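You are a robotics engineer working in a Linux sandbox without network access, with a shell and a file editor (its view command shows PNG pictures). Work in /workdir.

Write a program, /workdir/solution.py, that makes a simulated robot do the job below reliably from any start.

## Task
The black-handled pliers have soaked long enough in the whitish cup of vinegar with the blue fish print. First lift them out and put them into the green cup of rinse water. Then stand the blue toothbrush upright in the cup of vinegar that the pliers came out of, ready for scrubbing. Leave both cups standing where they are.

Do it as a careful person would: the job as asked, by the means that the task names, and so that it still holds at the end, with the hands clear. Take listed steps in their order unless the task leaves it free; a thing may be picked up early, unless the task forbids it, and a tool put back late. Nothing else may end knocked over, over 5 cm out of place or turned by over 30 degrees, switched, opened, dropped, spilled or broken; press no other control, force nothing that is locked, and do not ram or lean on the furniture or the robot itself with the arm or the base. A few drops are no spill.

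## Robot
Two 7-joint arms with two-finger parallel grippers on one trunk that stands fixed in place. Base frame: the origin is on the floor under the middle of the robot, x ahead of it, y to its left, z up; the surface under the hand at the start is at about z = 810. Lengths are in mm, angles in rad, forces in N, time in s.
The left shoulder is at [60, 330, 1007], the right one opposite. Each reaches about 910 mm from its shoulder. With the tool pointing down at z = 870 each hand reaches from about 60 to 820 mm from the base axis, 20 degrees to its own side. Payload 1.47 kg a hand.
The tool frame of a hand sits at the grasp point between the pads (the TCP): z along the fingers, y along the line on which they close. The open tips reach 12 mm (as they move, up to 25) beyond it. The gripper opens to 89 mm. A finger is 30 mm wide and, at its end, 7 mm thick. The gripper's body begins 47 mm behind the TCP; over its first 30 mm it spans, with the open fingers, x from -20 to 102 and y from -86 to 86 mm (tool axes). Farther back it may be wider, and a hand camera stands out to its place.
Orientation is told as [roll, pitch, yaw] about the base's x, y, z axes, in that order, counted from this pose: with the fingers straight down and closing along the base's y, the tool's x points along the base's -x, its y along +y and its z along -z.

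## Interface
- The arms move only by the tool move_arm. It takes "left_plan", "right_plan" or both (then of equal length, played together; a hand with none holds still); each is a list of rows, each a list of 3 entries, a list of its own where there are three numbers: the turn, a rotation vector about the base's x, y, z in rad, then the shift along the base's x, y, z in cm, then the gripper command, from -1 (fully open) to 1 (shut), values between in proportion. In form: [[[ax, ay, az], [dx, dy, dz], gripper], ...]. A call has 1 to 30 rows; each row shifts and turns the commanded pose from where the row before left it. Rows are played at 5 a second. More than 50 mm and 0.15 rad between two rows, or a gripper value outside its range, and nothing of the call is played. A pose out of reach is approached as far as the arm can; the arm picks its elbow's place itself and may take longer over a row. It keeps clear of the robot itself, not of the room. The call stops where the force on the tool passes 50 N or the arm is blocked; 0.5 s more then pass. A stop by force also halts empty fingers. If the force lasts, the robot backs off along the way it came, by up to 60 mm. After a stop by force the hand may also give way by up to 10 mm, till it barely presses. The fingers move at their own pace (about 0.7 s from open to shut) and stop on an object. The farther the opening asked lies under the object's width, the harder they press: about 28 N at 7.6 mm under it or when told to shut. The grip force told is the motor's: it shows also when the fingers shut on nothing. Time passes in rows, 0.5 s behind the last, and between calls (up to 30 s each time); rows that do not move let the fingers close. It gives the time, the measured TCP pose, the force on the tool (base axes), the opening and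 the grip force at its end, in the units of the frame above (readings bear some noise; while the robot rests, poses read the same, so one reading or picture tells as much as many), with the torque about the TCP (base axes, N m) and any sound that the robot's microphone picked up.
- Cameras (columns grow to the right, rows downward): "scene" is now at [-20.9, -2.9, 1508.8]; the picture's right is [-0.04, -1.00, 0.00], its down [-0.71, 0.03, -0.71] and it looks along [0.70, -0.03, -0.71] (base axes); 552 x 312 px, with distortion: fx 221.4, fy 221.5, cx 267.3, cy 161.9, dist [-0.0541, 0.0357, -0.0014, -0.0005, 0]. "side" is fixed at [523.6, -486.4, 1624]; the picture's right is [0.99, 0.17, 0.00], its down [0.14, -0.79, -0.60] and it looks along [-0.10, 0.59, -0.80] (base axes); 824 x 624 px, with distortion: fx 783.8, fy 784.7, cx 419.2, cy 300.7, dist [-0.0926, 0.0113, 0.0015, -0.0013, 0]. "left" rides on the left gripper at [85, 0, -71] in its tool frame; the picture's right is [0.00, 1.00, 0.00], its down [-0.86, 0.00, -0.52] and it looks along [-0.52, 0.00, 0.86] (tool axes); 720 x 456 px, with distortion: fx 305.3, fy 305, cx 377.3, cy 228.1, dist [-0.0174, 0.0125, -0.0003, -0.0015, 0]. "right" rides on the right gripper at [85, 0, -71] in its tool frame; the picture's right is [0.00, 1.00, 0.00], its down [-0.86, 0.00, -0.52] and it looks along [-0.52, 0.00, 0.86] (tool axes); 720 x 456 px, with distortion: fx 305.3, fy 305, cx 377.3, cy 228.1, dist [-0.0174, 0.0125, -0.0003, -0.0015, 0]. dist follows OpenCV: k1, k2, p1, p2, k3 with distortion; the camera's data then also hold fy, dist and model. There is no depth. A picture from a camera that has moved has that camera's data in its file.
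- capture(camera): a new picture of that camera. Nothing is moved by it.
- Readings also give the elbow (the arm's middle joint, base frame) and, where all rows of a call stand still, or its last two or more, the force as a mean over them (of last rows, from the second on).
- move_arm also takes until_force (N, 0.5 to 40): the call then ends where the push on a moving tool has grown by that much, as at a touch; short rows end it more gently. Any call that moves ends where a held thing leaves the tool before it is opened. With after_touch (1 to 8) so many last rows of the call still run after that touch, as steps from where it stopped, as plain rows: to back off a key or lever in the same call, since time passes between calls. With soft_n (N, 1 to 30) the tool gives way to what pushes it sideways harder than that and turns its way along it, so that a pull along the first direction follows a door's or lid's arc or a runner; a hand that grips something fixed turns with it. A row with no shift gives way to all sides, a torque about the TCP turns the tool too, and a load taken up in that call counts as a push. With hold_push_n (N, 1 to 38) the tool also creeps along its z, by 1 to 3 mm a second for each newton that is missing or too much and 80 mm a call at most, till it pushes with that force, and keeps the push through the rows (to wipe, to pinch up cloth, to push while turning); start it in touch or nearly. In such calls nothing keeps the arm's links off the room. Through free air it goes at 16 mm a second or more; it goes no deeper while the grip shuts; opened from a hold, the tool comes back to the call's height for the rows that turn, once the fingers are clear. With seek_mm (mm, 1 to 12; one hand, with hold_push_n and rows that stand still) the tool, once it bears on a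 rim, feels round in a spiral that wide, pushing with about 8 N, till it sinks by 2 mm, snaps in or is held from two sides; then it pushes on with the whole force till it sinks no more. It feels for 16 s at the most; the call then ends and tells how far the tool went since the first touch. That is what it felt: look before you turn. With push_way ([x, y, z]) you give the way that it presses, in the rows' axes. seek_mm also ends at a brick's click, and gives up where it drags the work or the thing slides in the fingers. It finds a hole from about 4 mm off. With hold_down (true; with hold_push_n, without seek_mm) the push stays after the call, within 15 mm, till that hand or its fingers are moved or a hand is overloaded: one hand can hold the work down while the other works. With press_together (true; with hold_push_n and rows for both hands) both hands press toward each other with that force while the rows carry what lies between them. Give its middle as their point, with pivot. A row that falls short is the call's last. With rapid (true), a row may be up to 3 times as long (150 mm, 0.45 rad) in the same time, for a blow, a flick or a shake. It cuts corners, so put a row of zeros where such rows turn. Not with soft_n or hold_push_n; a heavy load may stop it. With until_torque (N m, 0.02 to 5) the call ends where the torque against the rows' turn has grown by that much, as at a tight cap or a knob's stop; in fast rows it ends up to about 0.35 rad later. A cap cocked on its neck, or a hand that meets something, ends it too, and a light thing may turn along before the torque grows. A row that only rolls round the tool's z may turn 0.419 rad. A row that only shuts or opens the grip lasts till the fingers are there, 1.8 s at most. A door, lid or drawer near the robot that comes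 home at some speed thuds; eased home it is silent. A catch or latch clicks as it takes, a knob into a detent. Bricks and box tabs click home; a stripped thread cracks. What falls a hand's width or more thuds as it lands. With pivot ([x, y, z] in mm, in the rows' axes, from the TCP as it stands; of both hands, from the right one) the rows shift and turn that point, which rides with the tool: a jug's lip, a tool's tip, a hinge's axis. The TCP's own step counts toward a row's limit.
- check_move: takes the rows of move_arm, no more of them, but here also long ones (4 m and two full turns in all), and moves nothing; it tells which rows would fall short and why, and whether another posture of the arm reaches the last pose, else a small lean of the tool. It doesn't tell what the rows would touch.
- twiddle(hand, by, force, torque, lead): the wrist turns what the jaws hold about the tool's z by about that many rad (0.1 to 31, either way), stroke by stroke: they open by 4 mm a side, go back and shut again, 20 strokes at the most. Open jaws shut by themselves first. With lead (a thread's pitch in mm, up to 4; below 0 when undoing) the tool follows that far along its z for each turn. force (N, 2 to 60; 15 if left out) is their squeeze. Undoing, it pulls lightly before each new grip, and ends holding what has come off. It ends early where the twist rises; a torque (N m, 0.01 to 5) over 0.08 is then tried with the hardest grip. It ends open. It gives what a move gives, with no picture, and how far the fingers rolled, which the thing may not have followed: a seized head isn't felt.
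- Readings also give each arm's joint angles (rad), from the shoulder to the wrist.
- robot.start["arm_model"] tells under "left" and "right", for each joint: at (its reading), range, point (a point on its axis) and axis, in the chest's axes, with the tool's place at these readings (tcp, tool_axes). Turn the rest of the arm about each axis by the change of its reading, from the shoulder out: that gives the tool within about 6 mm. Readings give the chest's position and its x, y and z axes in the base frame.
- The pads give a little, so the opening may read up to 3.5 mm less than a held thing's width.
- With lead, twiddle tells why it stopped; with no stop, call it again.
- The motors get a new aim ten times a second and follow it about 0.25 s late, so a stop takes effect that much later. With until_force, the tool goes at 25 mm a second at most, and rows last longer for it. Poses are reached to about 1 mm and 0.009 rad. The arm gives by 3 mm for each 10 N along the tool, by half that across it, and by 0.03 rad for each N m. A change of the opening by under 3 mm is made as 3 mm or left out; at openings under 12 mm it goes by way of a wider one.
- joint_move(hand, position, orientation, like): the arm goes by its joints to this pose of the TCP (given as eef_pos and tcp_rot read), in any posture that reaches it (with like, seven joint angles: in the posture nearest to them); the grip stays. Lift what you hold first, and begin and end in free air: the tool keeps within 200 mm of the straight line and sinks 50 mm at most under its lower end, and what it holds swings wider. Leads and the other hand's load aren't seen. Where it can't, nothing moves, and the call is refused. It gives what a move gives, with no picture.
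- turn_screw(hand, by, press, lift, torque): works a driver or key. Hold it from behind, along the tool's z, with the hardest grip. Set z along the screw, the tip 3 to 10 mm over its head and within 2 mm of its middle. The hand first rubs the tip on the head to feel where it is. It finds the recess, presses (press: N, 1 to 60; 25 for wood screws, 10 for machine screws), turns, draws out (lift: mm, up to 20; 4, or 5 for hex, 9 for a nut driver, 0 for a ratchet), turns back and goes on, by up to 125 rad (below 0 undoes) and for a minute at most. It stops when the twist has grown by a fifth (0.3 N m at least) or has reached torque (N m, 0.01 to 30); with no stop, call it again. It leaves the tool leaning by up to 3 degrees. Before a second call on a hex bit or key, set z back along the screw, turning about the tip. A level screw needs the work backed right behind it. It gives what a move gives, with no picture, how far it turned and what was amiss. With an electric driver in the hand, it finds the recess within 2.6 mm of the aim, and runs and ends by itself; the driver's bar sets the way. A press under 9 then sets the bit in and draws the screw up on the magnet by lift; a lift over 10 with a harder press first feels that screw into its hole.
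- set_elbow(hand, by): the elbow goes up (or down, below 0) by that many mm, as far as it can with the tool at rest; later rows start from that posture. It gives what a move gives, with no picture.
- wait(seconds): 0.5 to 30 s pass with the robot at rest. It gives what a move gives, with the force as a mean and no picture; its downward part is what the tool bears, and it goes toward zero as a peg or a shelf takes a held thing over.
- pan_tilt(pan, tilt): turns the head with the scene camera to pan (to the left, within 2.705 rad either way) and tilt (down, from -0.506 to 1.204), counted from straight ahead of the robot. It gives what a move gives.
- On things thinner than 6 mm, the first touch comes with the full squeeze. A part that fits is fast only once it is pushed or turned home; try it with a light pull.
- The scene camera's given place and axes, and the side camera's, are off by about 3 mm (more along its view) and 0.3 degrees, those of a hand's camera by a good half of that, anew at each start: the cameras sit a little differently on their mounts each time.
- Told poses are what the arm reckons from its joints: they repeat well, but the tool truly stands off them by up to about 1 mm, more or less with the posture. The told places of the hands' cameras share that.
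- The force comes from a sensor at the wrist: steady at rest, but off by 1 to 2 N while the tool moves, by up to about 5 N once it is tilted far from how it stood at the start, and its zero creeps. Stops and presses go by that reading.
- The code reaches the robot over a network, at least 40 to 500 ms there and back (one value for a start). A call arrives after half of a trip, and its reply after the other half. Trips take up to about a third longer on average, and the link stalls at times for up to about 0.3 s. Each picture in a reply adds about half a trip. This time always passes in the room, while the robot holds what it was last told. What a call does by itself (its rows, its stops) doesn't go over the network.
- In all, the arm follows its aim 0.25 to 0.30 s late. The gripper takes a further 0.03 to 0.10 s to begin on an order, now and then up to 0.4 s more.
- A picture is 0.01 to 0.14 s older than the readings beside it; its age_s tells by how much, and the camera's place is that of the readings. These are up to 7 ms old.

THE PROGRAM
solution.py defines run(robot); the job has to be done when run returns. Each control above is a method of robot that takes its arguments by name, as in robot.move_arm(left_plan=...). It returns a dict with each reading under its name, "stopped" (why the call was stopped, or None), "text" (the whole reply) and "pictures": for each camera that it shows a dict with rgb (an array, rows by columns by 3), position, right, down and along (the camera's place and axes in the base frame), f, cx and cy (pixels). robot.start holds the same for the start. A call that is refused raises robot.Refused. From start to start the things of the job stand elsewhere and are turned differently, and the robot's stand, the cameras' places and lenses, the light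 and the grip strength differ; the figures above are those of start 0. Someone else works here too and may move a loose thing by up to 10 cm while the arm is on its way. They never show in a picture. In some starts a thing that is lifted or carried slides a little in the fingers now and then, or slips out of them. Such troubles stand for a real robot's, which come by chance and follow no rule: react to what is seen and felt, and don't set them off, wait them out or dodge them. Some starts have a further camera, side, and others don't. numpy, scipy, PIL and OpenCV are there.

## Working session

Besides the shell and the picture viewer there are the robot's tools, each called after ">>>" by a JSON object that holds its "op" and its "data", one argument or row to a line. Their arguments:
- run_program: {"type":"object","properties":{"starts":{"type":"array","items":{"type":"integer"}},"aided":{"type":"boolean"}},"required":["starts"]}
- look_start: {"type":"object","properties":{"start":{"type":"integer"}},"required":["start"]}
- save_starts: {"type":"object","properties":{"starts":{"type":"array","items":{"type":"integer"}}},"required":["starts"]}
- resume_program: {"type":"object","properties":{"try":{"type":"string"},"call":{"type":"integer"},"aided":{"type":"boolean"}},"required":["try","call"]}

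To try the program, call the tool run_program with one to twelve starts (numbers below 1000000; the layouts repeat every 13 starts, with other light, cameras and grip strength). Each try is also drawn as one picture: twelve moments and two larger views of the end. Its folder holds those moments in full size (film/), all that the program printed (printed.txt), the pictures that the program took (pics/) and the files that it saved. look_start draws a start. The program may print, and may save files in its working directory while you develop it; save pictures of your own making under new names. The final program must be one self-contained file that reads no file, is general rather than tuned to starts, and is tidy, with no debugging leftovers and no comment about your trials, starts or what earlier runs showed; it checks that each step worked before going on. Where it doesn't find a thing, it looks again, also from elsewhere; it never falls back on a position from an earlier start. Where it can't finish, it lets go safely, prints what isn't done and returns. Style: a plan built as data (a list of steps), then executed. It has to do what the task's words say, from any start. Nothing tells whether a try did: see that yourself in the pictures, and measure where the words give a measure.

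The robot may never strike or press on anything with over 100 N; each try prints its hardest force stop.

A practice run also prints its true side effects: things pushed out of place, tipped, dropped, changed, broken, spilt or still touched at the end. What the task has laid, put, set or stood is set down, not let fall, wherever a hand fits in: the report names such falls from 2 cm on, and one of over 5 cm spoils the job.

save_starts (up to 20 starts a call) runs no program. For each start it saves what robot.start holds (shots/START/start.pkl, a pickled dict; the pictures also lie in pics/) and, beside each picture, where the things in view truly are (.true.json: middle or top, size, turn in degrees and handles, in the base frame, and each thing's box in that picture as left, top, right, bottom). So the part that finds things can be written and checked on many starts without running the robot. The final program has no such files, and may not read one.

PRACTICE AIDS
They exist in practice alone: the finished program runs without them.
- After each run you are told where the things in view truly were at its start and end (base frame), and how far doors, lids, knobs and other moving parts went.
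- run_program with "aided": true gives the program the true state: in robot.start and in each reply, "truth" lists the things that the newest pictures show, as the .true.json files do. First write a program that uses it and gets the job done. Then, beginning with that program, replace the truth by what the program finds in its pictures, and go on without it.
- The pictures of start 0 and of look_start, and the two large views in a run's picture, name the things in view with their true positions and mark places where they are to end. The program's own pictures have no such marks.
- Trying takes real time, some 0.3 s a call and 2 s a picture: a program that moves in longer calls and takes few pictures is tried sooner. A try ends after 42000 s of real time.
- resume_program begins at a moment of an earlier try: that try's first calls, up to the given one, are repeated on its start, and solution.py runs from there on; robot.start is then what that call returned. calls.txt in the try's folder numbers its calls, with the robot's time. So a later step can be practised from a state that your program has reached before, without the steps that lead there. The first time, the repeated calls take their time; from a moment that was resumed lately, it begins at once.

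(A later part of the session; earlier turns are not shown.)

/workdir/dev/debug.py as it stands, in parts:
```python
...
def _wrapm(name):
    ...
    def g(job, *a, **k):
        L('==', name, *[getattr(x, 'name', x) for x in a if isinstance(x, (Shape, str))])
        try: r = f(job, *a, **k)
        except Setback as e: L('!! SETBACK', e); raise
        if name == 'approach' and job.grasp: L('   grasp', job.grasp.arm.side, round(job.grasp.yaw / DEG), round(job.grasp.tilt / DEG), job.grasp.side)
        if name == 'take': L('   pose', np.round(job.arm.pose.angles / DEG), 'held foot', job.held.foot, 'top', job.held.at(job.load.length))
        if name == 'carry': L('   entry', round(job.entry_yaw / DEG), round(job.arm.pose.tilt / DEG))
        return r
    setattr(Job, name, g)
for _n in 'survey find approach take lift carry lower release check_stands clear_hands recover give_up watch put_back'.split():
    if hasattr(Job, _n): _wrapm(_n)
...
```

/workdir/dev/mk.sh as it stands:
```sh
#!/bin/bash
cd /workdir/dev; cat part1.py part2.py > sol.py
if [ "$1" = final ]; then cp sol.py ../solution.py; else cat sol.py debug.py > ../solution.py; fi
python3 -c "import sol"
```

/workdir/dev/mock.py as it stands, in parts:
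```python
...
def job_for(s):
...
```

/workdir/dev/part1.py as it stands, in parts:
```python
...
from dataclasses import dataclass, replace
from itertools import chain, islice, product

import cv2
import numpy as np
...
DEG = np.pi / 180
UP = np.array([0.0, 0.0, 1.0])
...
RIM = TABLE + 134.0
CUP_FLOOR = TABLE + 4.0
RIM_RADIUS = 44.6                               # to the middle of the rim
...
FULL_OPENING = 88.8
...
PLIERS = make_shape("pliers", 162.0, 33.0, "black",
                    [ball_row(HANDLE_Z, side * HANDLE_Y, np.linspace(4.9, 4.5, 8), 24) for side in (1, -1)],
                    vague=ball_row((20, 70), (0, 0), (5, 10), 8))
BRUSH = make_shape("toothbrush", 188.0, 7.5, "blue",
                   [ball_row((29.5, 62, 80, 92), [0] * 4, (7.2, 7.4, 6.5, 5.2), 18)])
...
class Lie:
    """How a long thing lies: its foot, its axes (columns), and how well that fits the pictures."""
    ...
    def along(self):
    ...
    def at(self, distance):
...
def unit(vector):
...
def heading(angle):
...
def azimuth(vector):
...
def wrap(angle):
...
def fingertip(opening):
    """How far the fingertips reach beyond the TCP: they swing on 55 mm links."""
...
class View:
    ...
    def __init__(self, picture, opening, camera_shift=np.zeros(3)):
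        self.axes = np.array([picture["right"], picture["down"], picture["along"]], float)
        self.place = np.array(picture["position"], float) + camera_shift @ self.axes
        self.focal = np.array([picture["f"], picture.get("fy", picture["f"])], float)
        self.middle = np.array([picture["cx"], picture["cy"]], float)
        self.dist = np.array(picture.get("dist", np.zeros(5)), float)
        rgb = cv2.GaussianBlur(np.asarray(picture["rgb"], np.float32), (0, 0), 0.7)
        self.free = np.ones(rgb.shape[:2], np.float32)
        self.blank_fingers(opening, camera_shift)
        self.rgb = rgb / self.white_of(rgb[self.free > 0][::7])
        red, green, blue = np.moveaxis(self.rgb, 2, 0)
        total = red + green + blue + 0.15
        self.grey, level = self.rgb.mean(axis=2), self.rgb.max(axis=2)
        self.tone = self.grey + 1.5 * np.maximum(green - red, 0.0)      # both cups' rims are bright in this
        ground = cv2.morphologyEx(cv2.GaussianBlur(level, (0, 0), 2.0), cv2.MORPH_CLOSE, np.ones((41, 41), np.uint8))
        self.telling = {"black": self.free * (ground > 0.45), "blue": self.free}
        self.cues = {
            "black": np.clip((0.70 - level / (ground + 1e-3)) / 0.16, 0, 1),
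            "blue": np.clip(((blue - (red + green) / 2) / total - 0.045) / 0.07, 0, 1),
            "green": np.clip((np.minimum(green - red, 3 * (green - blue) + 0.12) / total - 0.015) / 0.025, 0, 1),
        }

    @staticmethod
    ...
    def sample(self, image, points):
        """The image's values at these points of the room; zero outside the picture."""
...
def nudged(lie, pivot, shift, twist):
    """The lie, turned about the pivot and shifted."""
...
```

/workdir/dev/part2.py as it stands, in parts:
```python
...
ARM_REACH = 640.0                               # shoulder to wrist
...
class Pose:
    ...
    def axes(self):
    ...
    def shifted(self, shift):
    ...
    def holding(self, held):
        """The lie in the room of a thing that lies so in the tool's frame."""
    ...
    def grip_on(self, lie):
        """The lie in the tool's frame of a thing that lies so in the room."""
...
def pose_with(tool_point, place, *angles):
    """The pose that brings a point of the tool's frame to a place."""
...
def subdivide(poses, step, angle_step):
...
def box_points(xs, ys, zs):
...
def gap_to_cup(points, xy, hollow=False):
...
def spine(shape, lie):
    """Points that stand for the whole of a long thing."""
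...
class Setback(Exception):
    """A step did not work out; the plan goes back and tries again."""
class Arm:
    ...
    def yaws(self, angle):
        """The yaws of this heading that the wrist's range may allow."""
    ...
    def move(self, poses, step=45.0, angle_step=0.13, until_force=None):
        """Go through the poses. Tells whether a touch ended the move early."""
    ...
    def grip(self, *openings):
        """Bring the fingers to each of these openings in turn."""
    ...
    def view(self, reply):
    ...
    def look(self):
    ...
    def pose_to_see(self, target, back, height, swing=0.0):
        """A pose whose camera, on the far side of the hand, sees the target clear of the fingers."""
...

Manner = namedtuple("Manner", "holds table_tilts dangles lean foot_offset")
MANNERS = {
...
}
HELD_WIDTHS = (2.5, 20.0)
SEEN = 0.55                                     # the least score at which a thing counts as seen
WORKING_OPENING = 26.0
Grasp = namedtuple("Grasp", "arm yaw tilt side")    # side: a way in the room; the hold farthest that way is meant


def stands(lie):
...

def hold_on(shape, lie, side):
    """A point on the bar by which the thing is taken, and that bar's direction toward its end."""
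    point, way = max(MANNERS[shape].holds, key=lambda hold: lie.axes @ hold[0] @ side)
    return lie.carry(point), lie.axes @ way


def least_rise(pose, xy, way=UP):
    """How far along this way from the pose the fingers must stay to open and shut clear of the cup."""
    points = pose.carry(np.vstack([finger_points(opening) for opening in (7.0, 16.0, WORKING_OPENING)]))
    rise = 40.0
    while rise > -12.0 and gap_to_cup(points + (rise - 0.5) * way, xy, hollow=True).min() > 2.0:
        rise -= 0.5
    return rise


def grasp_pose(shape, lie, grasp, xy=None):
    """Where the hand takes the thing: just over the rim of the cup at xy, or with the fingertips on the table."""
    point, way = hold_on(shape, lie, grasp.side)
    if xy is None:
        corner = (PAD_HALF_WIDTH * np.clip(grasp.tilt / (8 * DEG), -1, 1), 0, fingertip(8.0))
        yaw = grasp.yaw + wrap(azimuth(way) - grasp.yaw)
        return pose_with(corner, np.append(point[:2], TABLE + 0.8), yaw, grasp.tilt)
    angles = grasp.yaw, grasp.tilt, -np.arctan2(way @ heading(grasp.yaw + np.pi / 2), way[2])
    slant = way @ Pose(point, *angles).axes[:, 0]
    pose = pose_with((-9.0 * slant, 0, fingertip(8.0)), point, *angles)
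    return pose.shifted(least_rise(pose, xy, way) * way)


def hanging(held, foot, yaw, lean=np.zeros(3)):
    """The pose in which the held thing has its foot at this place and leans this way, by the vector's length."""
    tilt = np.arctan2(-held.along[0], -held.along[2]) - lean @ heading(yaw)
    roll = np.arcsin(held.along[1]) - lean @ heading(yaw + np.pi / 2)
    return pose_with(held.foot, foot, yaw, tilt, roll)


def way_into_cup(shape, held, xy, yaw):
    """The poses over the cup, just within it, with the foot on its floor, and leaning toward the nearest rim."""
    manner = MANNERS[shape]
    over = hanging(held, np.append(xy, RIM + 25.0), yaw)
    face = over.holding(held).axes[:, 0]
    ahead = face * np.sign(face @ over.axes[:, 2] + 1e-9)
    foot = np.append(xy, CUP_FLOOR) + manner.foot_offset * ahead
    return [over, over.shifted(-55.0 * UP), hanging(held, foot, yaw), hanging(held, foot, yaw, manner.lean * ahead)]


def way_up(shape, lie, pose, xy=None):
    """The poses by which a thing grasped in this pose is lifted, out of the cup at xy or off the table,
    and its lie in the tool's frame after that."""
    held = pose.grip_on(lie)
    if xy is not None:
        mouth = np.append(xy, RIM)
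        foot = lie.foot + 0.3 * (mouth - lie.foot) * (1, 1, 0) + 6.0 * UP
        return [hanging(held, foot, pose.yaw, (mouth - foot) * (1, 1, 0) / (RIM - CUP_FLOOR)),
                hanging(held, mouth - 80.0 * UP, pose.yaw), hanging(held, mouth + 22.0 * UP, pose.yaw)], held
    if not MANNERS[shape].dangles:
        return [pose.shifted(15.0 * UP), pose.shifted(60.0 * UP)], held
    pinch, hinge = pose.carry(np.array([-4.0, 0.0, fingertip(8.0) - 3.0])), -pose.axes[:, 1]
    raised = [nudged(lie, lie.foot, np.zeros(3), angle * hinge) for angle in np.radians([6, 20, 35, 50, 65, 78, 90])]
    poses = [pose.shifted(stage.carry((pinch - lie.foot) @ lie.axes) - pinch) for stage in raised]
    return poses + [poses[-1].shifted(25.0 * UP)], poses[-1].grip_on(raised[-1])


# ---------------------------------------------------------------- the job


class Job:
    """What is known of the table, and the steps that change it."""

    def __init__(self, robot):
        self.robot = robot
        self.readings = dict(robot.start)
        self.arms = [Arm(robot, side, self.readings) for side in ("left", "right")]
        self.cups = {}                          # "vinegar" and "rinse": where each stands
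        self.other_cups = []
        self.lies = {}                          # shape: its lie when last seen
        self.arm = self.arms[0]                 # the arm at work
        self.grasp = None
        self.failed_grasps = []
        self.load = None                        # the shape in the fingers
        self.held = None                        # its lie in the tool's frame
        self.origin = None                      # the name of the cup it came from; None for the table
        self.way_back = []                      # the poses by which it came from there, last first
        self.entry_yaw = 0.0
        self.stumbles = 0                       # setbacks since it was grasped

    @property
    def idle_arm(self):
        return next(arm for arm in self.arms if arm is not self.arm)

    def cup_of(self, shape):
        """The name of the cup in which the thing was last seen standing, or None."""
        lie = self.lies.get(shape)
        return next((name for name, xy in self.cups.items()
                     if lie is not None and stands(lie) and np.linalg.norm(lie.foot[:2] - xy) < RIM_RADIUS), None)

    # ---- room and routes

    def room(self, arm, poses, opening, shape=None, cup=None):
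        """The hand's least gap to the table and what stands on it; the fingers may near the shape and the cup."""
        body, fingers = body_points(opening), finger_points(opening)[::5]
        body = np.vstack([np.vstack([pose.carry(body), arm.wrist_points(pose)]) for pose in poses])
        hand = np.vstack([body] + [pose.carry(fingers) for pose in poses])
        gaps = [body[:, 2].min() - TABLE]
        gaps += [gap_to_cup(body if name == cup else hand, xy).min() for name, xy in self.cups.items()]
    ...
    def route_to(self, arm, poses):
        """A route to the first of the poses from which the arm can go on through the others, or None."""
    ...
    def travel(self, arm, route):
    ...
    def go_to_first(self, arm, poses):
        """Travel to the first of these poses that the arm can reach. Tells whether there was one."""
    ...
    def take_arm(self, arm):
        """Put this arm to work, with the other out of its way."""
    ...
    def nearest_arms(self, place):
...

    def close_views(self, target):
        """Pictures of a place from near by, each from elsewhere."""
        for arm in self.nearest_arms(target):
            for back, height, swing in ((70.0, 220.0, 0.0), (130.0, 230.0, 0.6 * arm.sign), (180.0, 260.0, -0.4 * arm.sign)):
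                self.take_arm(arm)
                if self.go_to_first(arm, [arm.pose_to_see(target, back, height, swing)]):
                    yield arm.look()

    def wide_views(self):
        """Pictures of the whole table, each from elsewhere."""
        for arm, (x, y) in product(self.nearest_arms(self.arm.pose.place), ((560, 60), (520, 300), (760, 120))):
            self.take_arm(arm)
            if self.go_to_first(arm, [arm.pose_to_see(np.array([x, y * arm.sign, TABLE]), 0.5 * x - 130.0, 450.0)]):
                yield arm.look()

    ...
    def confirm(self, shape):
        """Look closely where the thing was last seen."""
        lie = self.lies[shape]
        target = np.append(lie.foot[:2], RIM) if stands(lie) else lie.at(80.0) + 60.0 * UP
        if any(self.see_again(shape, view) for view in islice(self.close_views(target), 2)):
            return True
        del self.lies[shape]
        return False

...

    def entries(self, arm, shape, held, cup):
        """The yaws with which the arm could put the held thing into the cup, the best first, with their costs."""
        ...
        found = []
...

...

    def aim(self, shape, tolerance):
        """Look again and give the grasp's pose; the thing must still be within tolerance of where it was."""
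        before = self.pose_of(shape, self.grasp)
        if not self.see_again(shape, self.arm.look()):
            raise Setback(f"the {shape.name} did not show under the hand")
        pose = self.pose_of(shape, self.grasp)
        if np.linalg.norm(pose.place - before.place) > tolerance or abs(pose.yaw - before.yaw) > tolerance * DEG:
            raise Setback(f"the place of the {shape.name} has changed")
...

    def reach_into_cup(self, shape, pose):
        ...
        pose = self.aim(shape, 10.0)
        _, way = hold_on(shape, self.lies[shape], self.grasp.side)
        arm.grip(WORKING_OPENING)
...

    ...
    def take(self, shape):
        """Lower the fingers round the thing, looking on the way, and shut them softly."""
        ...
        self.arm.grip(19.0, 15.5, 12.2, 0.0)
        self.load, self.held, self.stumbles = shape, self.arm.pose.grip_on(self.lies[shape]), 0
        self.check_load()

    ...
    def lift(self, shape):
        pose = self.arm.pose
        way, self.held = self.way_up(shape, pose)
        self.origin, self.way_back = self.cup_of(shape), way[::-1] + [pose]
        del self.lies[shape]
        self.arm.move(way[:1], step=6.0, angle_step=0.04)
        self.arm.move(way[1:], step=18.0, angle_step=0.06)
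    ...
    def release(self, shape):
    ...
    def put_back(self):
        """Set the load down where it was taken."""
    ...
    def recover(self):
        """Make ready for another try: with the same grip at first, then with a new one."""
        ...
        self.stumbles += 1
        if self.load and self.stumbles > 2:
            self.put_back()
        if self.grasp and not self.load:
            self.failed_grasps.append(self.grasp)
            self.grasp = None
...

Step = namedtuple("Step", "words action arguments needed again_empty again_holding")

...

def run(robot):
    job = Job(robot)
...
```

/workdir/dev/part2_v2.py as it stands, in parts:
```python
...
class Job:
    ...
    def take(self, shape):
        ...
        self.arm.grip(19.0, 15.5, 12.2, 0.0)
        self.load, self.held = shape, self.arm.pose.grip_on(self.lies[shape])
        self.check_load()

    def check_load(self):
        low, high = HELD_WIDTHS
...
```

View /workdir/dev/m1.png

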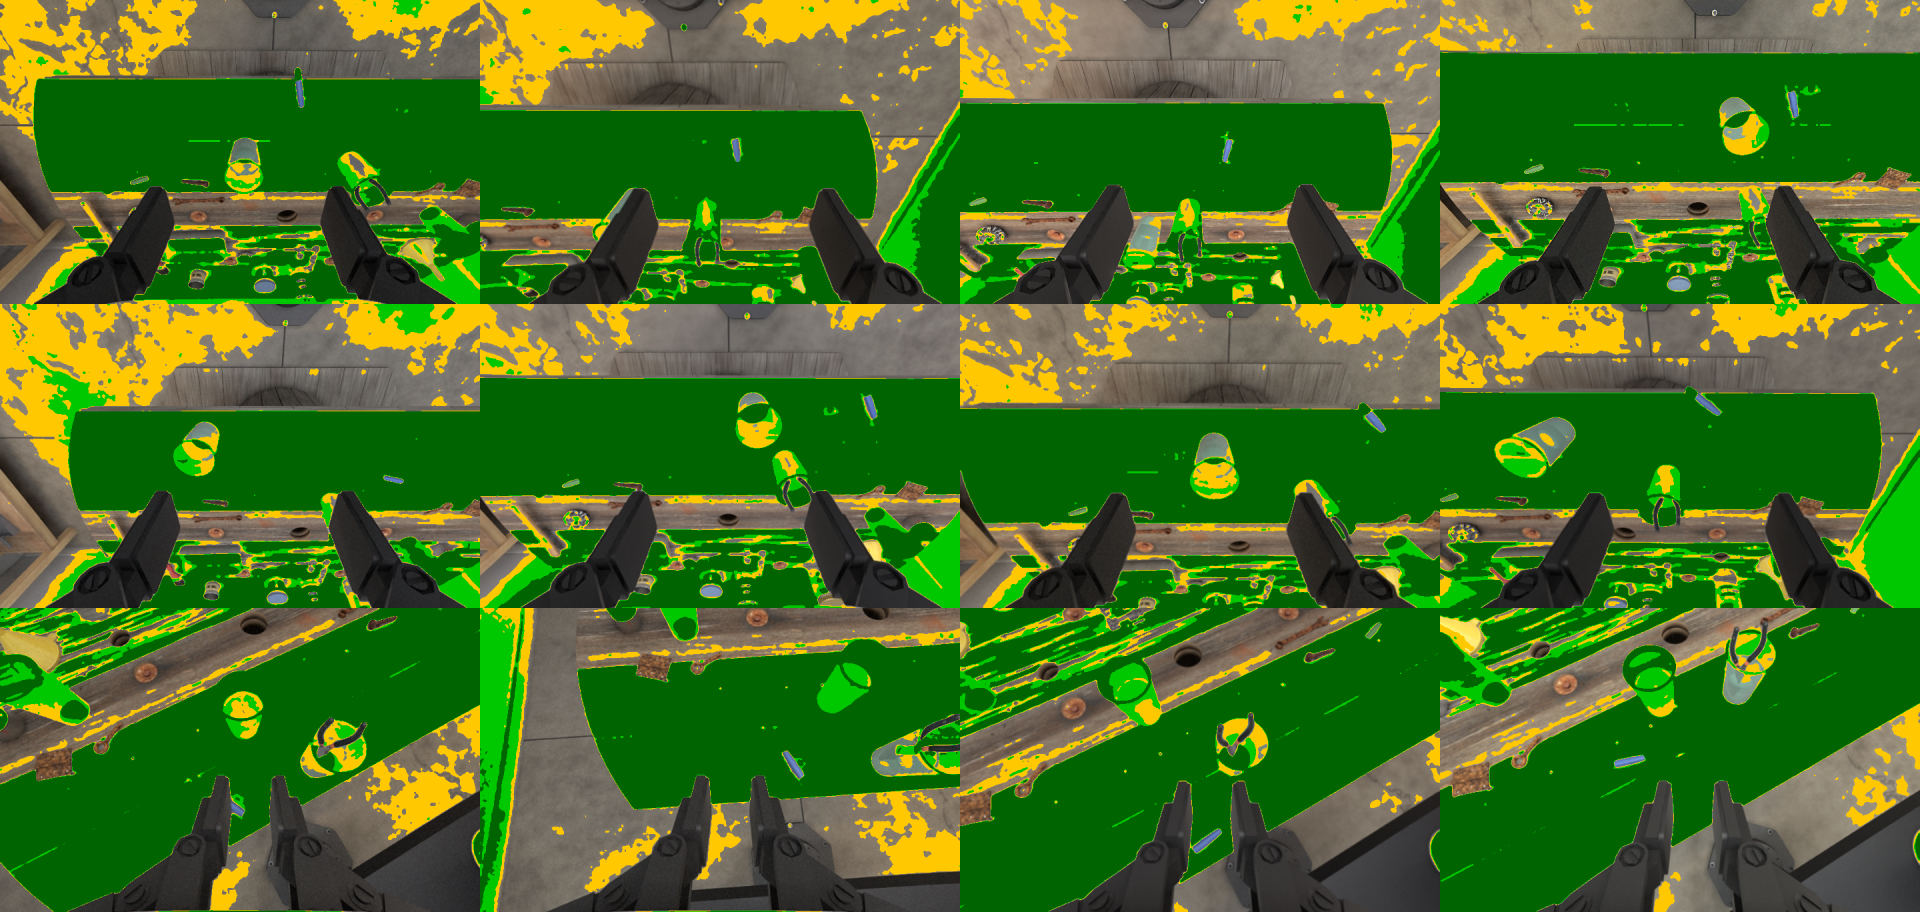

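```bash
cd /workdir/dev; cp part1.py part1_v3.py; cp part2.py part2_v3.py; python3 - <<'E'
def rep(a,b):
    global s
    assert s.count(a)==1,(s.count(a),a)
    s=s.replace(a,b)
def between(a,b,new):
    global s
    i=s.index(a); j=s.index(b,i); s=s[:i]+new+s[j:]
s=open('part1.py').read()
rep('''/ 0.025, 0, 1),
''','''/ 0.025, 0, 1),
            "bare": (cv2.medianBlur(self.rgb.min(axis=2), 5) > 0.77) * self.free,
''')
open('part1.py','w').write(s)

s=open('part2.py').read()
between('Manner = namedtuple','HELD_WIDTHS','''Hold = namedtuple("Hold", "point way")          # in the thing's frame; way runs along it, away from the camera
Manner = namedtuple("Manner", "holds table_tilts shifting_holds dangles foot_offset")
MANNERS = {
    PLIERS: Manner(holds=[Hold(np.array([0.0, 26.3 * side, 150.0]), unit(np.array([0.0, -0.17 * side, 1.0])))
                          for side in (1, -1)],
                   table_tilts=(-8, -15, -22), shifting_holds=[Hold(45.0 * UP, -UP)], dangles=True, foot_offset=4.0),
    BRUSH: Manner(holds=[Hold(162.0 * UP, UP)], table_tilts=(-15, -22, -30, -8, -38, -45),
                  shifting_holds=[Hold(100.0 * UP, UP), Hold(20.0 * UP, -UP), Hold(162.0 * UP, UP)],
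                  dangles=False, foot_offset=14.0),
}
LEAN = 8 * DEG                                  # at which a thing is let go in a cup, all but touching the rim
''')
rep('''Grasp = namedtuple("Grasp", "arm yaw tilt side")    # side: a way in the room; the hold farthest that way is meant
''','''Grasp = namedtuple("Grasp", "arm yaw tilt holds side")      # of the holds, the one farthest toward side is meant
''')
between('def hold_on(','def least_rise','''def hold_on(lie, grasp):
    """The point by which the thing is taken, and its way there, in the room."""
    hold = max(grasp.holds, key=lambda hold: lie.axes @ hold.point @ grasp.side)
    return Hold(lie.carry(hold.point), lie.axes @ hold.way)


''')
rep('def grasp_pose(shape, lie, grasp, xy=None):','def grasp_pose(lie, grasp, xy=None):')
rep('''    point, way = hold_on(shape, lie, grasp.side)
''','''    point, way = hold_on(lie, grasp)
''')
between('    manner = MANNERS[shape]\n    over = hanging','def way_up(','''    manner, entry = MANNERS[shape], np.append(xy, RIM + 25.0)
    upright = hanging(held, entry, yaw)
    face = upright.holding(held).axes[:, 0]
    ahead = face * np.sign(face @ upright.axes[:, 2] + 1e-9)
    foot, lean = np.append(xy, CUP_FLOOR) + manner.foot_offset * ahead, LEAN * ahead
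    over = upright if manner.dangles else hanging(held, entry, yaw, lean)
    return [over, over.shifted(-55.0 * UP), over.shifted(foot - entry), hanging(held, foot, yaw, lean)]


def way_over_table(lie, pose, goal):
    """The poses by which a lying thing, grasped in this pose, goes just over the table to the goal."""
    yaw = pose.yaw + wrap(azimuth(goal.along) - azimuth(lie.along))
    end = pose_with(pose.grip_on(lie).foot, goal.foot, yaw, pose.tilt, pose.roll)
    return [pose.shifted(10.0 * UP), end.shifted(10.0 * UP), end]


''')
rep('''        self.stumbles = 0                       # setbacks since it was grasped
''','''        self.stumbles = 0                       # setbacks since it was grasped
        self.cramped = False                    # whether the thing lies where no grasp will do
''')
between('    def cup_of(self, shape):','    # ---- room and routes','''    def cup_round(self, lie):
        """The name of the cup in which a thing stands that lies so, or None."""
        return next((name for name, xy in self.cups.items()
                     if stands(lie) and np.linalg.norm(lie.foot[:2] - xy) < RIM_RADIUS), None)

    def cup_of(self, shape):
        return self.cup_round(self.lies[shape]) if shape in self.lies else None

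''')
between('    def entries(self','    def aim(self','''    def entries(self, arm, shape, held, cup, spare=0.0):
        """The yaws with which the arm could put the held thing into the cup, the best first, with their costs."""
        xy = self.cups[cup]
        outward = azimuth(xy - arm.shoulder[:2]) + (np.pi if held.along[0] > 0 else 0.0)
        found = []
        for swing in np.arange(-90, 91, 15) * DEG:
            for yaw in arm.yaws(outward + swing):
                way = way_into_cup(shape, held, xy, yaw)
                stretch = max(arm.stretch(pose) for pose in way + [way[0].shifted(30.0 * UP)])
                room = self.room(arm, way, WORKING_OPENING, shape, cup) if stretch < ARM_REACH - spare else 0.0
                if room > 4.0 + spare:
                    wound = max(0.0, abs(yaw - arm.sign * 2.6) - 2.4)
                    found.append((abs(swing - 0.2 * arm.sign) + wound + max(0.0, 18.0 - room) / 6
                                  + max(0.0, stretch - 590.0) / 30, yaw))
        return sorted(found)

    def pose_of(self, lie, grasp):
        return grasp_pose(lie, grasp, self.cups.get(self.cup_round(lie)))

    def way_up(self, shape, lie, pose):
        return way_up(shape, lie, pose, self.cups.get(self.cup_round(lie)))

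    def grasp_choices(self, lie, holds, table_tilts):
        """All grasps by these holds that are worth a thought, each with a first cost."""
        for arm, side in product(self.arms, [sign * lie.axes[:, 1] for sign in (1, -1)[:len(holds)]]):
            grasp = Grasp(arm, 0.0, 0.0, holds, side)
            if stands(lie):
                outward = azimuth(lie.foot - arm.shoulder) + np.pi
                ways = [(abs(swing) / 120, outward + swing * DEG, tilt * DEG)
                        for swing, tilt in product(range(-75, 76, 25), (-10, -20, -30, -40))]
            else:
                ways = [(0.3 * rank, azimuth(hold_on(lie, grasp).way), tilt * DEG) for rank, tilt in enumerate(table_tilts)]
            for cost, angle, tilt in ways:
                for yaw in arm.yaws(angle):
                    failures = sum(failed.arm is arm and abs(failed.yaw - yaw) + abs(failed.tilt - tilt) < 0.1
                                   for failed in self.failed_grasps)
                    wound = max(0.0, abs(yaw - arm.sign * 2.6) - 2.6)
                    yield (cost + wound + 0.3 * (arm is not self.arm) + 0.1 * failures ** 2,
                           grasp._replace(yaw=yaw, tilt=tilt))

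    def strain(self, arm, shape, poses, cup=None, spare=0.0):
        """A cost for going through the poses, which grows as room and reach run out; infinite without them."""
        stretch = max(arm.stretch(pose) for pose in poses)
        room = self.room(arm, poses, WORKING_OPENING, shape, cup) if stretch < ARM_REACH - spare else 0.0
        return max(0.0, 25.0 - room) / 8 + max(0.0, stretch - 600.0) / 30 if room > 8.0 + spare else np.inf

    def grasps(self, shape, lie, cup, spare=0.0):
        """The grasps that leave room for the hand and lead into the cup, the best first, each with its way on."""
        found = []
        for cost, grasp in self.grasp_choices(lie, MANNERS[shape].holds, MANNERS[shape].table_tilts):
            pose = self.pose_of(lie, grasp)
            up, held = self.way_up(shape, lie, pose)
            cost += self.strain(grasp.arm, shape, descent(pose) + up, self.cup_round(lie), spare)
            entries = self.entries(grasp.arm, shape, held, cup, 7.0) if cost < np.inf else []
            if entries:
                shallow = (pose.carry(fingertip(8.0) * UP)[2] - RIM) / 3 if stands(lie) else 0.0
                found.append((cost + entries[0][0] + shallow, grasp, up[-2:]))
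        return [(grasp, onward) for _, grasp, onward in sorted(found, key=itemgetter(0))]

    def better_lies(self, shape, cup, views):
        """Lies on bare table in which the thing could be grasped with room to spare, the nearest first."""
        lie = self.lies[shape]
        outline = box_points((0,), np.array([-1, 0, 1]) * (shape.half_width + 8), np.linspace(-8, shape.length + 8, 24))
        moves = product(range(-160, 161, 40), range(-160, 161, 40), (0, -25, 25, -50, 50, -90, 90, -135, 135))
        for x, y, twist in sorted(moves, key=np.linalg.norm)[1:]:
            goal = nudged(lie, lie.at(shape.length / 2), np.array([x, y, 0.0]), twist * DEG * UP)
            points = goal.carry(outline)
            free = np.any([view.sample(view.cues["bare"], points) > 0.5 for view in views], axis=0)
            own = np.linalg.norm(points[:, None] - spine(shape, lie), axis=2).min(axis=1) < 14.0
            if (free | own).mean() > 0.96 and self.grasps(shape, goal, cup, 12.0):
                yield goal

    def shifting_grasps(self, shape, goal):
        """The grasps by which the lying thing could be shifted to the goal, the best first, each with its way on."""
        lie, found = self.lies[shape], []

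        def gap(lie):
            return min(gap_to_cup(spine(shape, lie), xy).min() for xy in [*self.cups.values(), *self.other_cups])

        for hold in MANNERS[shape].shifting_holds:
            for cost, grasp in self.grasp_choices(lie, [hold], (-10, 0, -20, -30, 12, -45)):
                pose = self.pose_of(lie, grasp)
                way = way_over_table(lie, pose, goal)
                path = subdivide(way[:2], 20.0, 0.15)
                cost += self.strain(grasp.arm, shape, descent(pose) + path + descent(way[-1]))
                if cost < np.inf and all(gap(step.holding(pose.grip_on(lie))) > min(gap(lie) - 1.5, 14.0) for step in path):
                    found.append((cost + abs(hold.point[2] - shape.length / 2) / 100, grasp, way))
        return [(grasp, onward) for _, grasp, onward in sorted(found, key=itemgetter(0))]

    # ---- the steps of a transfer

    def reach_over(self, shape, choices):
        """Bring an open hand over the thing for the first of these grasps that the arm can follow through."""
        lie = self.lies[shape]
        opening = FULL_OPENING if stands(lie) else WORKING_OPENING
        for grasp, onward in choices:
            self.take_arm(grasp.arm)
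            if abs(self.arm.opening - opening) > 1.5:
                self.arm.grip(opening)
            route = self.route_to(self.arm, descent(self.pose_of(lie, grasp)) + onward)
            if route:
                self.grasp = grasp
                self.travel(self.arm, route)
                return True
        return False

    def make_room(self, shape, cup):
        """Shift a lying thing a little, to where the hand fits round its proper hold."""
        middle = self.lies[shape].at(shape.length / 2)
        views = list(islice(self.views_of(middle, HIGH_STATIONS), 2))
        for goal in islice(self.better_lies(shape, cup, views), 40):
            if self.reach_over(shape, self.shifting_grasps(shape, goal)[:3]):
                break
        else:
            raise Setback(f"there is no way to shift the {shape.name}")
        self.take(shape)
        self.cramped = False
        *over, down = way_over_table(self.lies.pop(shape), self.arm.pose, goal)
        if self.arm.move(over, step=5.0, angle_step=0.04, until_force=5.0):
            raise Setback(f"the {shape.name} met something on its way")
        self.arm.move([down], step=2.0, until_force=3.0)
        self.release(shape)

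    def approach(self, shape, cup):
        lie = self.lies[shape]
        if not self.reach_over(shape, self.grasps(shape, lie, cup)[:16]):
            self.cramped = True
            raise Setback(f"no grasp of the {shape.name} is in reach")

''')
rep('''        before = self.pose_of(shape, self.grasp)''','''        before = self.pose_of(self.lies[shape], self.grasp)''')
rep('''        pose = self.pose_of(shape, self.grasp)
        if np''','''        pose = self.pose_of(self.lies[shape], self.grasp)
        if np''')
rep('''        _, way = hold_on(shape, self.lies[shape], self.grasp.side)''','''        way = hold_on(self.lies[shape], self.grasp).way''')
rep('''        self.load, self.held, self.stumbles = shape, self.arm.pose.grip_on(self.lies[shape]), 0
''','''        self.load, self.held = shape, self.arm.pose.grip_on(self.lies[shape])
        self.origin, self.stumbles = self.cup_of(shape), 0
        self.way_back = [self.arm.pose.shifted(60.0 * UP), self.arm.pose]
''')
rep('''        pose = self.arm.pose
        way, self.held = self.way_up(shape, pose)
        self.origin, self.way_back = self.cup_of(shape), way[::-1] + [pose]
        del self.lies[shape]
''','''        way, self.held = self.way_up(shape, self.lies.pop(shape), self.arm.pose)
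        self.way_back = way[::-1] + [self.arm.pose]
''')
rep('''def hanging(''','''def descent(pose):
    return [pose.shifted(rise * UP) for rise in (60.0, 30.0, 0.0)]


def hanging(''')
between('    def close_views(self','    def wide_views','''    def views_of(self, target, stations=NEAR_STATIONS):
        """Pictures of a place, each from elsewhere."""
        for arm, (back, height, swing) in product(self.nearest_arms(target), stations):
            self.take_arm(arm)
            if self.go_to_first(arm, [arm.pose_to_see(target, back, height, swing * arm.sign)]):
                yield arm.look()

''')
s=s.replace('self.close_views(','self.views_of(')
rep('''# ---------------------------------------------------------------- the job

''','''# ---------------------------------------------------------------- the job

# Where a camera stands to see a place: how far back, how high, and how far round it.
NEAR_STATIONS = ((70.0, 220.0, 0.0), (130.0, 230.0, 0.6), (180.0, 260.0, -0.4))
HIGH_STATIONS = ((40.0, 480.0, 0.9), (40.0, 480.0, -0.9), (120.0, 450.0, 0.0))

''')
rep('''        if self.load and self.stumbles > 2:
            self.put_back()
''','''        if self.load and self.stumbles > 2:
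            self.cramped = True
            self.put_back()
''')
between('Step = namedtuple','def run(robot)','''Step = namedtuple("Step", "words action arguments needed tries again_empty again_holding")


def transfer_steps(shape, cup):
    """The steps that bring a thing into a cup, each with the steps to go back to after a setback."""
    name = shape.name
    find, carry = f"find the {name}", f"carry the {name} over the {cup} cup"

    def not_there(job):
        return job.cup_of(shape) != cup

    def cramped(job):
        return job.cramped and not job.cup_of(shape)

    steps = [
        (find, Job.find, (shape,), always, 3),
        (f"make room round the {name}", Job.make_room, (shape, cup), cramped, 5),
        (f"reach over the {name}", Job.approach, (shape, cup), not_there, 6),
        (f"grasp the {name}", Job.take, (shape,), not_there, 8),
        (f"lift the {name}", Job.lift, (shape,), not_there, 8),
        (carry, Job.carry, (shape, cup), not_there, 10),
        (f"lower the {name} into the {cup} cup", Job.lower, (shape, cup), not_there, 8),
        (f"let go of the {name}", Job.release, (shape,), lambda job: job.load is shape, 4),
        (f"check the {name} in the {cup} cup", Job.check_stands, (shape, cup), always, 4),
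    ]
    return [Step(*step, again_empty=find, again_holding=carry) for step in steps]


def always(job):
    return True


def build_plan():
    survey, clear = "find the cups", "take the hands clear"
    pliers, brush = transfer_steps(PLIERS, "rinse"), transfer_steps(BRUSH, "vinegar")
    return [Step(survey, Job.survey, (), always, 3, survey, survey),
            *pliers,
            *brush,
            pliers[-1]._replace(words="check the pliers once more"),
            Step(clear, Job.clear_hands, (), always, 3, clear, clear)]


def execute(plan, job):
    """Work through the plan. Gives the steps that are left undone."""
    position = {step.words: index for index, step in enumerate(plan)}
    setbacks = Counter()
    index = 0
    while index < len(plan):
        step = plan[index]
        try:
            if step.needed(job):
                step.action(job, *step.arguments)
            index += 1
        except Setback as setback:
            print(f"{step.words}: {setback}")
            setbacks[index] += 1
            with suppress(Setback):
                job.recover()
            if setbacks[index] >= step.tries:
                return plan[index:]
            index = position[step.again_holding if job.load else step.again_empty]
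    return []


''')
open('part2.py','w').write(s)
s=open('part1.py').read()
rep('from itertools import chain, islice, product\n','from itertools import chain, islice, product\nfrom operator import itemgetter\n')
open('part1.py','w').write(s)
s=open('debug.py').read()
rep("watch put_back","watch put_back make_room")
rep("if name == 'approach' and job.grasp:","if name in ('approach','make_room') and job.grasp:")
rep("job.grasp.side)","job.grasp.side, job.grasp.holds[0].point)")
open('debug.py','w').write(s)
E
./mk.sh; cat > mc.py <<'E'
import sys,time
from mock import *
from multiprocessing import Pool
def one(s):
    rng=np.random.default_rng(s); j=job_for(s); b0=j.lies[BRUSH]; j.lies[PLIERS]=Lie(np.append(j.cups['rinse'],813),np.eye(3))
    views=[a.view(j.robot.start) for a in j.arms]; res=Counter(); out=[]; n=0; worst=0
    while n<int(sys.argv[1]):
        d=rng.uniform(30,float(sys.argv[2]))*heading(rng.uniform(0,6.3)); l=nudged(b0,b0.at(94),d,rng.normal()*float(sys.argv[3])*DEG*UP)
        if min(gap_to_cup(spine(BRUSH,l),xy).min() for xy in j.cups.values())<7: continue
        if not any(v.sample(v.cues['bare']+v.cues['blue'],l.at(np.array([[70.],[85.],[100.]]))).min()>0.4 for v in views): continue
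        n+=1; j.lies[BRUSH]=l
        if j.grasps(BRUSH,l,'vinegar'): res['direct']+=1; continue
        t=time.time(); k=-1
        for k,g in enumerate(islice(j.better_lies(BRUSH,'vinegar',views),40)):
            sg=j.shifting_grasps(BRUSH,g)
            if sg: res['shift']+=1; res['hold%d'%sg[0][0].holds[0].point[2]]+=1; break
        else: res['fail']+=1; out.append(f'  fail mid {l.at(94)} az {azimuth(l.along)/DEG:.0f} goals {k+1} cups {j.cups}')
        worst=max(worst,time.time()-t)
    return f'{s} {dict(res)} worst {worst:.0f}s\n'+'\n'.join(out)
with Pool(2) as P:
    for o in P.imap(one,range(13)): print(o.rstrip(),flush=True)
E
OMP_NUM_THREADS=1 python3 mc.py 30 110 10
```

```text
0 {'shift': 11, 'hold100': 7, 'direct': 19, 'hold20': 4} worst 1s
1 {'shift': 7, 'hold20': 5, 'direct': 23, 'hold100': 2} worst 0s
2 {'direct': 24, 'shift': 6, 'hold100': 3, 'hold20': 3} worst 1s
3 {'direct': 23, 'shift': 7, 'hold100': 6, 'hold20': 1} worst 1s
4 {'direct': 28, 'shift': 2, 'hold20': 1, 'hold100': 1} worst 1s
5 {'shift': 14, 'hold100': 11, 'direct': 16, 'hold20': 3} worst 1s
6 {'direct': 23, 'shift': 7, 'hold100': 4, 'hold20': 3} worst 1s
7 {'direct': 30} worst 0s
8 {'direct': 30} worst 0s
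9 {'direct': 19, 'shift': 11, 'hold100': 8, 'hold20': 3} worst 0s
10 {'direct': 24, 'shift': 6, 'hold20': 4, 'hold100': 2} worst 1s
11 {'direct': 30} worst 0s
12 {'direct': 30} worst 0s
```

```bash
cd /workdir/dev; OMP_NUM_THREADS=1 python3 mc.py 40 230 120 | cut -c1-220
```

```text
0 {'direct': 28, 'shift': 12, 'hold20': 5, 'hold100': 4, 'hold162': 3} worst 1s
1 {'shift': 5, 'hold20': 5, 'direct': 35} worst 2s
2 {'direct': 32, 'shift': 7, 'hold100': 5, 'fail': 1, 'hold20': 2} worst 17s
  fail mid [511.4 118.3 815. ] az -144 goals 40 cups {'vinegar': array([630., 197.]), 'rinse': array([464.,  18.])}
3 {'direct': 33, 'shift': 7, 'hold100': 4, 'hold20': 3} worst 2s
4 {'direct': 36, 'shift': 4, 'hold100': 3, 'hold20': 1} worst 1s
5 {'shift': 8, 'hold20': 7, 'direct': 32, 'hold100': 1} worst 0s
6 {'direct': 32, 'shift': 8, 'hold100': 6, 'hold20': 2} worst 1s
7 {'direct': 37, 'shift': 3, 'hold100': 3} worst 1s
8 {'shift': 7, 'hold100': 4, 'fail': 1, 'direct': 32, 'hold20': 3} worst 10s
  fail mid [600.5  -0.4 815. ] az 0 goals 40 cups {'vinegar': array([726.,  60.]), 'rinse': array([458., -20.])}
9 {'direct': 34, 'shift': 5, 'hold100': 4, 'fail': 1, 'hold20': 1} worst 13s
  fail mid [693.4  87.4 815. ] az -95 goals 40 cups {'vinegar': array([748., 110.]), 'rinse': array([ 674., -112.])}
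10 {'direct': 35, 'shift': 5, 'hold20': 3, 'hold100': 2} worst 1s
11 {'direct': 38, 'shift': 2, 'hold100': 1, 'hold20': 1} worst 0s
12 {'direct': 35, 'shift': 5, 'hold20': 3, 'hold100': 2} worst 1s
```

>>> {"op": "run_program", "data": {
  "starts": [10,13,26,18,22,23],
  "aided": true
}}

```text
start 10: the program ran to its end; ended at 202 s after 112 calls; force stops 0; side effects: none; picture: runs/019_start10/film.png
truly, at the start (base frame, mm): long-nose pliers middle [709.0, 154.0, 889.0], turned -155.0 degrees; rinse cup middle [498.0, 37.0, 877.0], turned -95.0 degrees; blue toothbrush middle [372.0, 65.0, 818.0], turned -82.0 degrees; soak cup top [698.0, 160.0, 814.0], turned -90.0 degrees
truly, at the end (base frame, mm): long-nose pliers middle [518.0, 32.0, 893.0], turned -143.0 degrees; rinse cup middle [498.0, 37.0, 877.0], turned -95.0 degrees; blue toothbrush middle [727.0, 159.0, 907.0], turned 1.0 degrees; soak cup top [698.0, 160.0, 814.0], turned -90.0 degrees
truly, parts that move: pliers handle turns from 0 (shut) to 42 (open) degrees: -0 at the start, -0 to 0.3 on the way, 0.2 at the end
carry the toothbrush over the vinegar cup: the left arm was stopped: stopped in row 4 (left hand): the held thing left the tool; the commanded pose is now the measured one
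The pliers are in the rinse cup and the toothbrush stands in the vinegar cup.

start 13: the program ran to its end; ended at 131 s after 80 calls; force stops 0; side effects: none; picture: runs/019_start13/film.png
truly, at the start (base frame, mm): long-nose pliers middle [622.0, 154.0, 889.0], turned -155.0 degrees; rinse cup middle [567.0, -144.0, 877.0], turned 76.0 degrees; blue toothbrush middle [448.0, -2.0, 818.0], turned 13.0 degrees; soak cup top [611.0, 160.0, 814.0], turned -90.0 degrees; pliers handle middle [613.0, 178.0, 893.0], turned to -0.0 degrees (shut 0.0, open 42.0); fish print cup middle [611.0, 160.0, 877.0], turned -90.0 degrees
truly, at the end (base frame, mm): long-nose pliers middle [572.0, -164.0, 893.0], turned 153.0 degrees; rinse cup middle [567.0, -144.0, 877.0], turned 76.0 degrees; blue toothbrush middle [640.0, 156.0, 907.0], turned -2.0 degrees
truly, parts that move: pliers handle turns from 0 (shut) to 42 (open) degrees: -0 at the start, -0 to 0.2 on the way, 0.2 at the end
The pliers are in the rinse cup and the toothbrush stands in the vinegar cup.

start 26: the program ran to its end; ended at 224 s after 116 calls; force stops 0; side effects: none; picture: runs/019_start26/film.png
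truly, at the start (base frame, mm): long-nose pliers middle [622.0, 154.0, 889.0], turned -155.0 degrees; rinse cup middle [567.0, -144.0, 877.0], turned 76.0 degrees; blue toothbrush middle [448.0, -2.0, 818.0], turned 13.0 degrees; soak cup top [611.0, 160.0, 814.0], turned -90.0 degrees; pliers handle middle [613.0, 178.0, 893.0], turned to -0.0 degrees (shut 0.0, open 42.0); fish print cup middle [611.0, 160.0, 877.0], turned -90.0 degrees
truly, at the end (base frame, mm): long-nose pliers middle [573.0, -164.0, 893.0], turned 154.0 degrees; rinse cup middle [567.0, -144.0, 877.0], turned 77.0 degrees; blue toothbrush middle [638.0, 158.0, 907.0], turned -3.0 degrees
truly, parts that move: pliers handle turns from 0 (shut) to 42 (open) degrees: -0 at the start, -0 to 0.2 on the way, 0.2 at the end
grasp the toothbrush: the place of the toothbrush has changed
reach over the toothbrush: no grasp of the toothbrush is in reach
The pliers are in the rinse cup and the toothbrush stands in the vinegar cup.

start 18: the program ran to its end; ended at 123 s after 75 calls; force stops 0; side effects: none; picture: runs/019_start18/film.png
truly, at the start (base frame, mm): long-nose pliers middle [715.0, 154.0, 889.0], turned -155.0 degrees; rinse cup middle [782.0, 27.0, 877.0], turned -136.0 degrees; blue toothbrush middle [536.0, 261.0, 818.0], turned -10.0 degrees; soak cup top [704.0, 160.0, 814.0], turned -90.0 degrees
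truly, at the end (base frame, mm): long-nose pliers middle [796.0, 12.0, 893.0], turned -179.0 degrees; rinse cup middle [782.0, 27.0, 877.0], turned -136.0 degrees; blue toothbrush middle [734.0, 162.0, 908.0], turned 8.0 degrees; soak cup top [704.0, 160.0, 814.0], turned -90.0 degrees
truly, parts that move: pliers handle turns from 0 (shut) to 42 (open) degrees: -0 at the start, -0 to 0.2 on the way, 0.2 at the end
The pliers are in the rinse cup and the toothbrush stands in the vinegar cup.

start 22: the program ran to its end; ended at 134 s after 81 calls; force stops 0; side effects: none; picture: runs/019_start22/film.png
truly, at the start (base frame, mm): long-nose pliers middle [759.0, 104.0, 889.0], turned -155.0 degrees; rinse cup middle [674.0, -112.0, 877.0], turned -38.0 degrees; blue toothbrush middle [599.0, 236.0, 818.0], turned 21.0 degrees; soak cup top [748.0, 110.0, 814.0], turned -90.0 degrees
truly, at the end (base frame, mm): long-nose pliers middle [691.0, -124.0, 893.0], turned -175.0 degrees; rinse cup middle [674.0, -112.0, 877.0], turned -38.0 degrees; blue toothbrush middle [779.0, 109.0, 908.0], turned 9.0 degrees; soak cup top [748.0, 110.0, 814.0], turned -90.0 degrees
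truly, parts that move: pliers handle turns from 0 (shut) to 42 (open) degrees: -0 at the start, -0 to 0.2 on the way, 0.2 at the end
The pliers are in the rinse cup and the toothbrush stands in the vinegar cup.

start 23: the program ran to its end; ended at 129 s after 78 calls; force stops 0; side effects: none; picture: runs/019_start23/film.png
truly, at the start (base frame, mm): long-nose pliers middle [709.0, 154.0, 889.0], turned -155.0 degrees; rinse cup middle [498.0, 37.0, 877.0], turned -95.0 degrees; blue toothbrush middle [372.0, 65.0, 818.0], turned -82.0 degrees; soak cup top [698.0, 160.0, 814.0], turned -90.0 degrees
truly, at the end (base frame, mm): long-nose pliers middle [518.0, 31.0, 893.0], turned -143.0 degrees; rinse cup middle [498.0, 37.0, 877.0], turned -95.0 degrees; blue toothbrush middle [727.0, 160.0, 907.0], turned 7.0 degrees; soak cup top [698.0, 160.0, 814.0], turned -90.0 degrees
truly, parts that move: pliers handle turns from 0 (shut) to 42 (open) degrees: -0 at the start, -0 to 0.3 on the way, 0.3 at the end
The pliers are in the rinse cup and the toothbrush stands in the vinegar cup.
```

```bash
cd /workdir; cut -c1-190 runs/019_start26/log.txt | sed -n '/make_room/,/lift toothbrush/p'
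```

```text
== make_room toothbrush vinegar
  53 t105.7 l rows 11 [409.0, -66.5, 1190.5] F[-0.1, -0.9, -0.1] w26.1   
  54 capture left 
  56 t111.2 l rows 18 [488.9, 20.5, 1190.2] F[-0.7, 0.5, 0.6] w26.1   
  57 capture left 
  59 t117.2 l rows 20 [421.5, -58.5, 898.0] F[-0.6, -0.4, 0.6] w26.1   
== take toothbrush
  60 capture left 
    find_lying foot[389.8 -59.7 815. ] lean 90 az 3 s0.86
  61 t119.7 l rows 4 [420.0, -58.5, 860.1] F[-0.1, -0.7, 0.3] w26.1   
  62 capture left 
    find_lying foot[390.1 -59.4 815. ] lean 90 az 3 s0.84
  63 t121.6 l rows 2 [420.6, -57.5, 849.6] F[-0.6, -0.4, 0.2] w26.1   
  64 t124.4 l rows 10 [421.1, -57.7, 837.4] F[-0.5, 0.0, 0.9] w26.1   stopped in row 10 (left hand): the force on the tool changed by as much as was asked; the commanded pose now l
  65 t125.5 l rows 1 [419.8, -57.8, 837.2] F[-0.4, -0.9, 0.5] w26.1   
  66 capture left 
    find_lying foot[390.2 -59.5 815. ] lean 90 az 3 s0.86
  67 t128.1 l rows 4 [420.3, -57.6, 837.3] F[-0.3, -0.7, 0.6] w14.8  blue[486,-54,819]y3t0 
   pose [183. -10.   0.] held foot [-33.7   0.1  16.6] top [151.3   0.8  49.9]
  68 t131.7 l rows 14 [427.9, -85.1, 847.7] F[-0.2, -0.3, 0.5] w14.8  blue[486,-55,829]y28t0 
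  69 t133.8 l rows 6 [427.7, -85.0, 837.4] F[0.3, -0.5, 1.1] w14.8  blue[485,-55,819]y28t0 
== release toothbrush
  70 t135.2 l rows 3 [428.3, -85.2, 837.4] F[0.0, -0.6, 0.3] w25.7  blue[485,-55,818]y28t0 
  71 t138.7 l rows 13 [422.7, -87.7, 1065.7] F[0.0, -1.2, 0.3] w25.7   
   grasp left 183 -10 [-0.1  1.   0. ] [ 0.  0. 20.]
== approach toothbrush vinegar
  73 t146.2 l rows 30 [523.7, -34.6, 1064.0] F[-0.2, -0.6, 0.7] w25.7   
  74 t148.6 l rows 8 [543.0, -25.0, 900.5] F[-0.2, 0.6, 1.3] w25.7   
   grasp left 28 -30 [-0.5  0.9 -0. ] [  0.   0. 162.]
== take toothbrush
  75 capture left 
    find_lying foot[ 400.  -100.6  815. ] lean 90 az 28 s0.87
  76 t151.0 l rows 4 [543.6, -24.1, 861.8] F[-0.3, 0.1, 0.6] w25.7   
  77 capture left 
    find_lying foot[ 399.7 -101.3  815. ] lean 90 az 28 s0.87
  78 t153.0 l rows 2 [541.8, -25.4, 851.3] F[-0.5, 0.6, 1.0] w25.7   
  79 t155.7 l rows 10 [541.3, -25.8, 839.3] F[-0.3, 0.9, 0.8] w25.7   stopped in row 10 (left hand): the force on the tool changed by as much as was asked; the commanded pose now l
  80 t156.7 l rows 1 [542.2, -24.6, 839.4] F[-0.2, 0.4, 0.6] w25.7   
  81 capture left 
    find_lying foot[ 399.1 -101.6  815. ] lean 90 az 28 s0.86
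  82 t159.5 l rows 4 [542.1, -24.6, 839.5] F[-0.6, -0.1, 1.0] w12.1  blue[486,-55,819]y28t1 
   pose [ 28. -30.  -0.] held foot [128.2  -0.4 102.6] top [-34.5  -0.7   8.4]
== lift toothbrush
```

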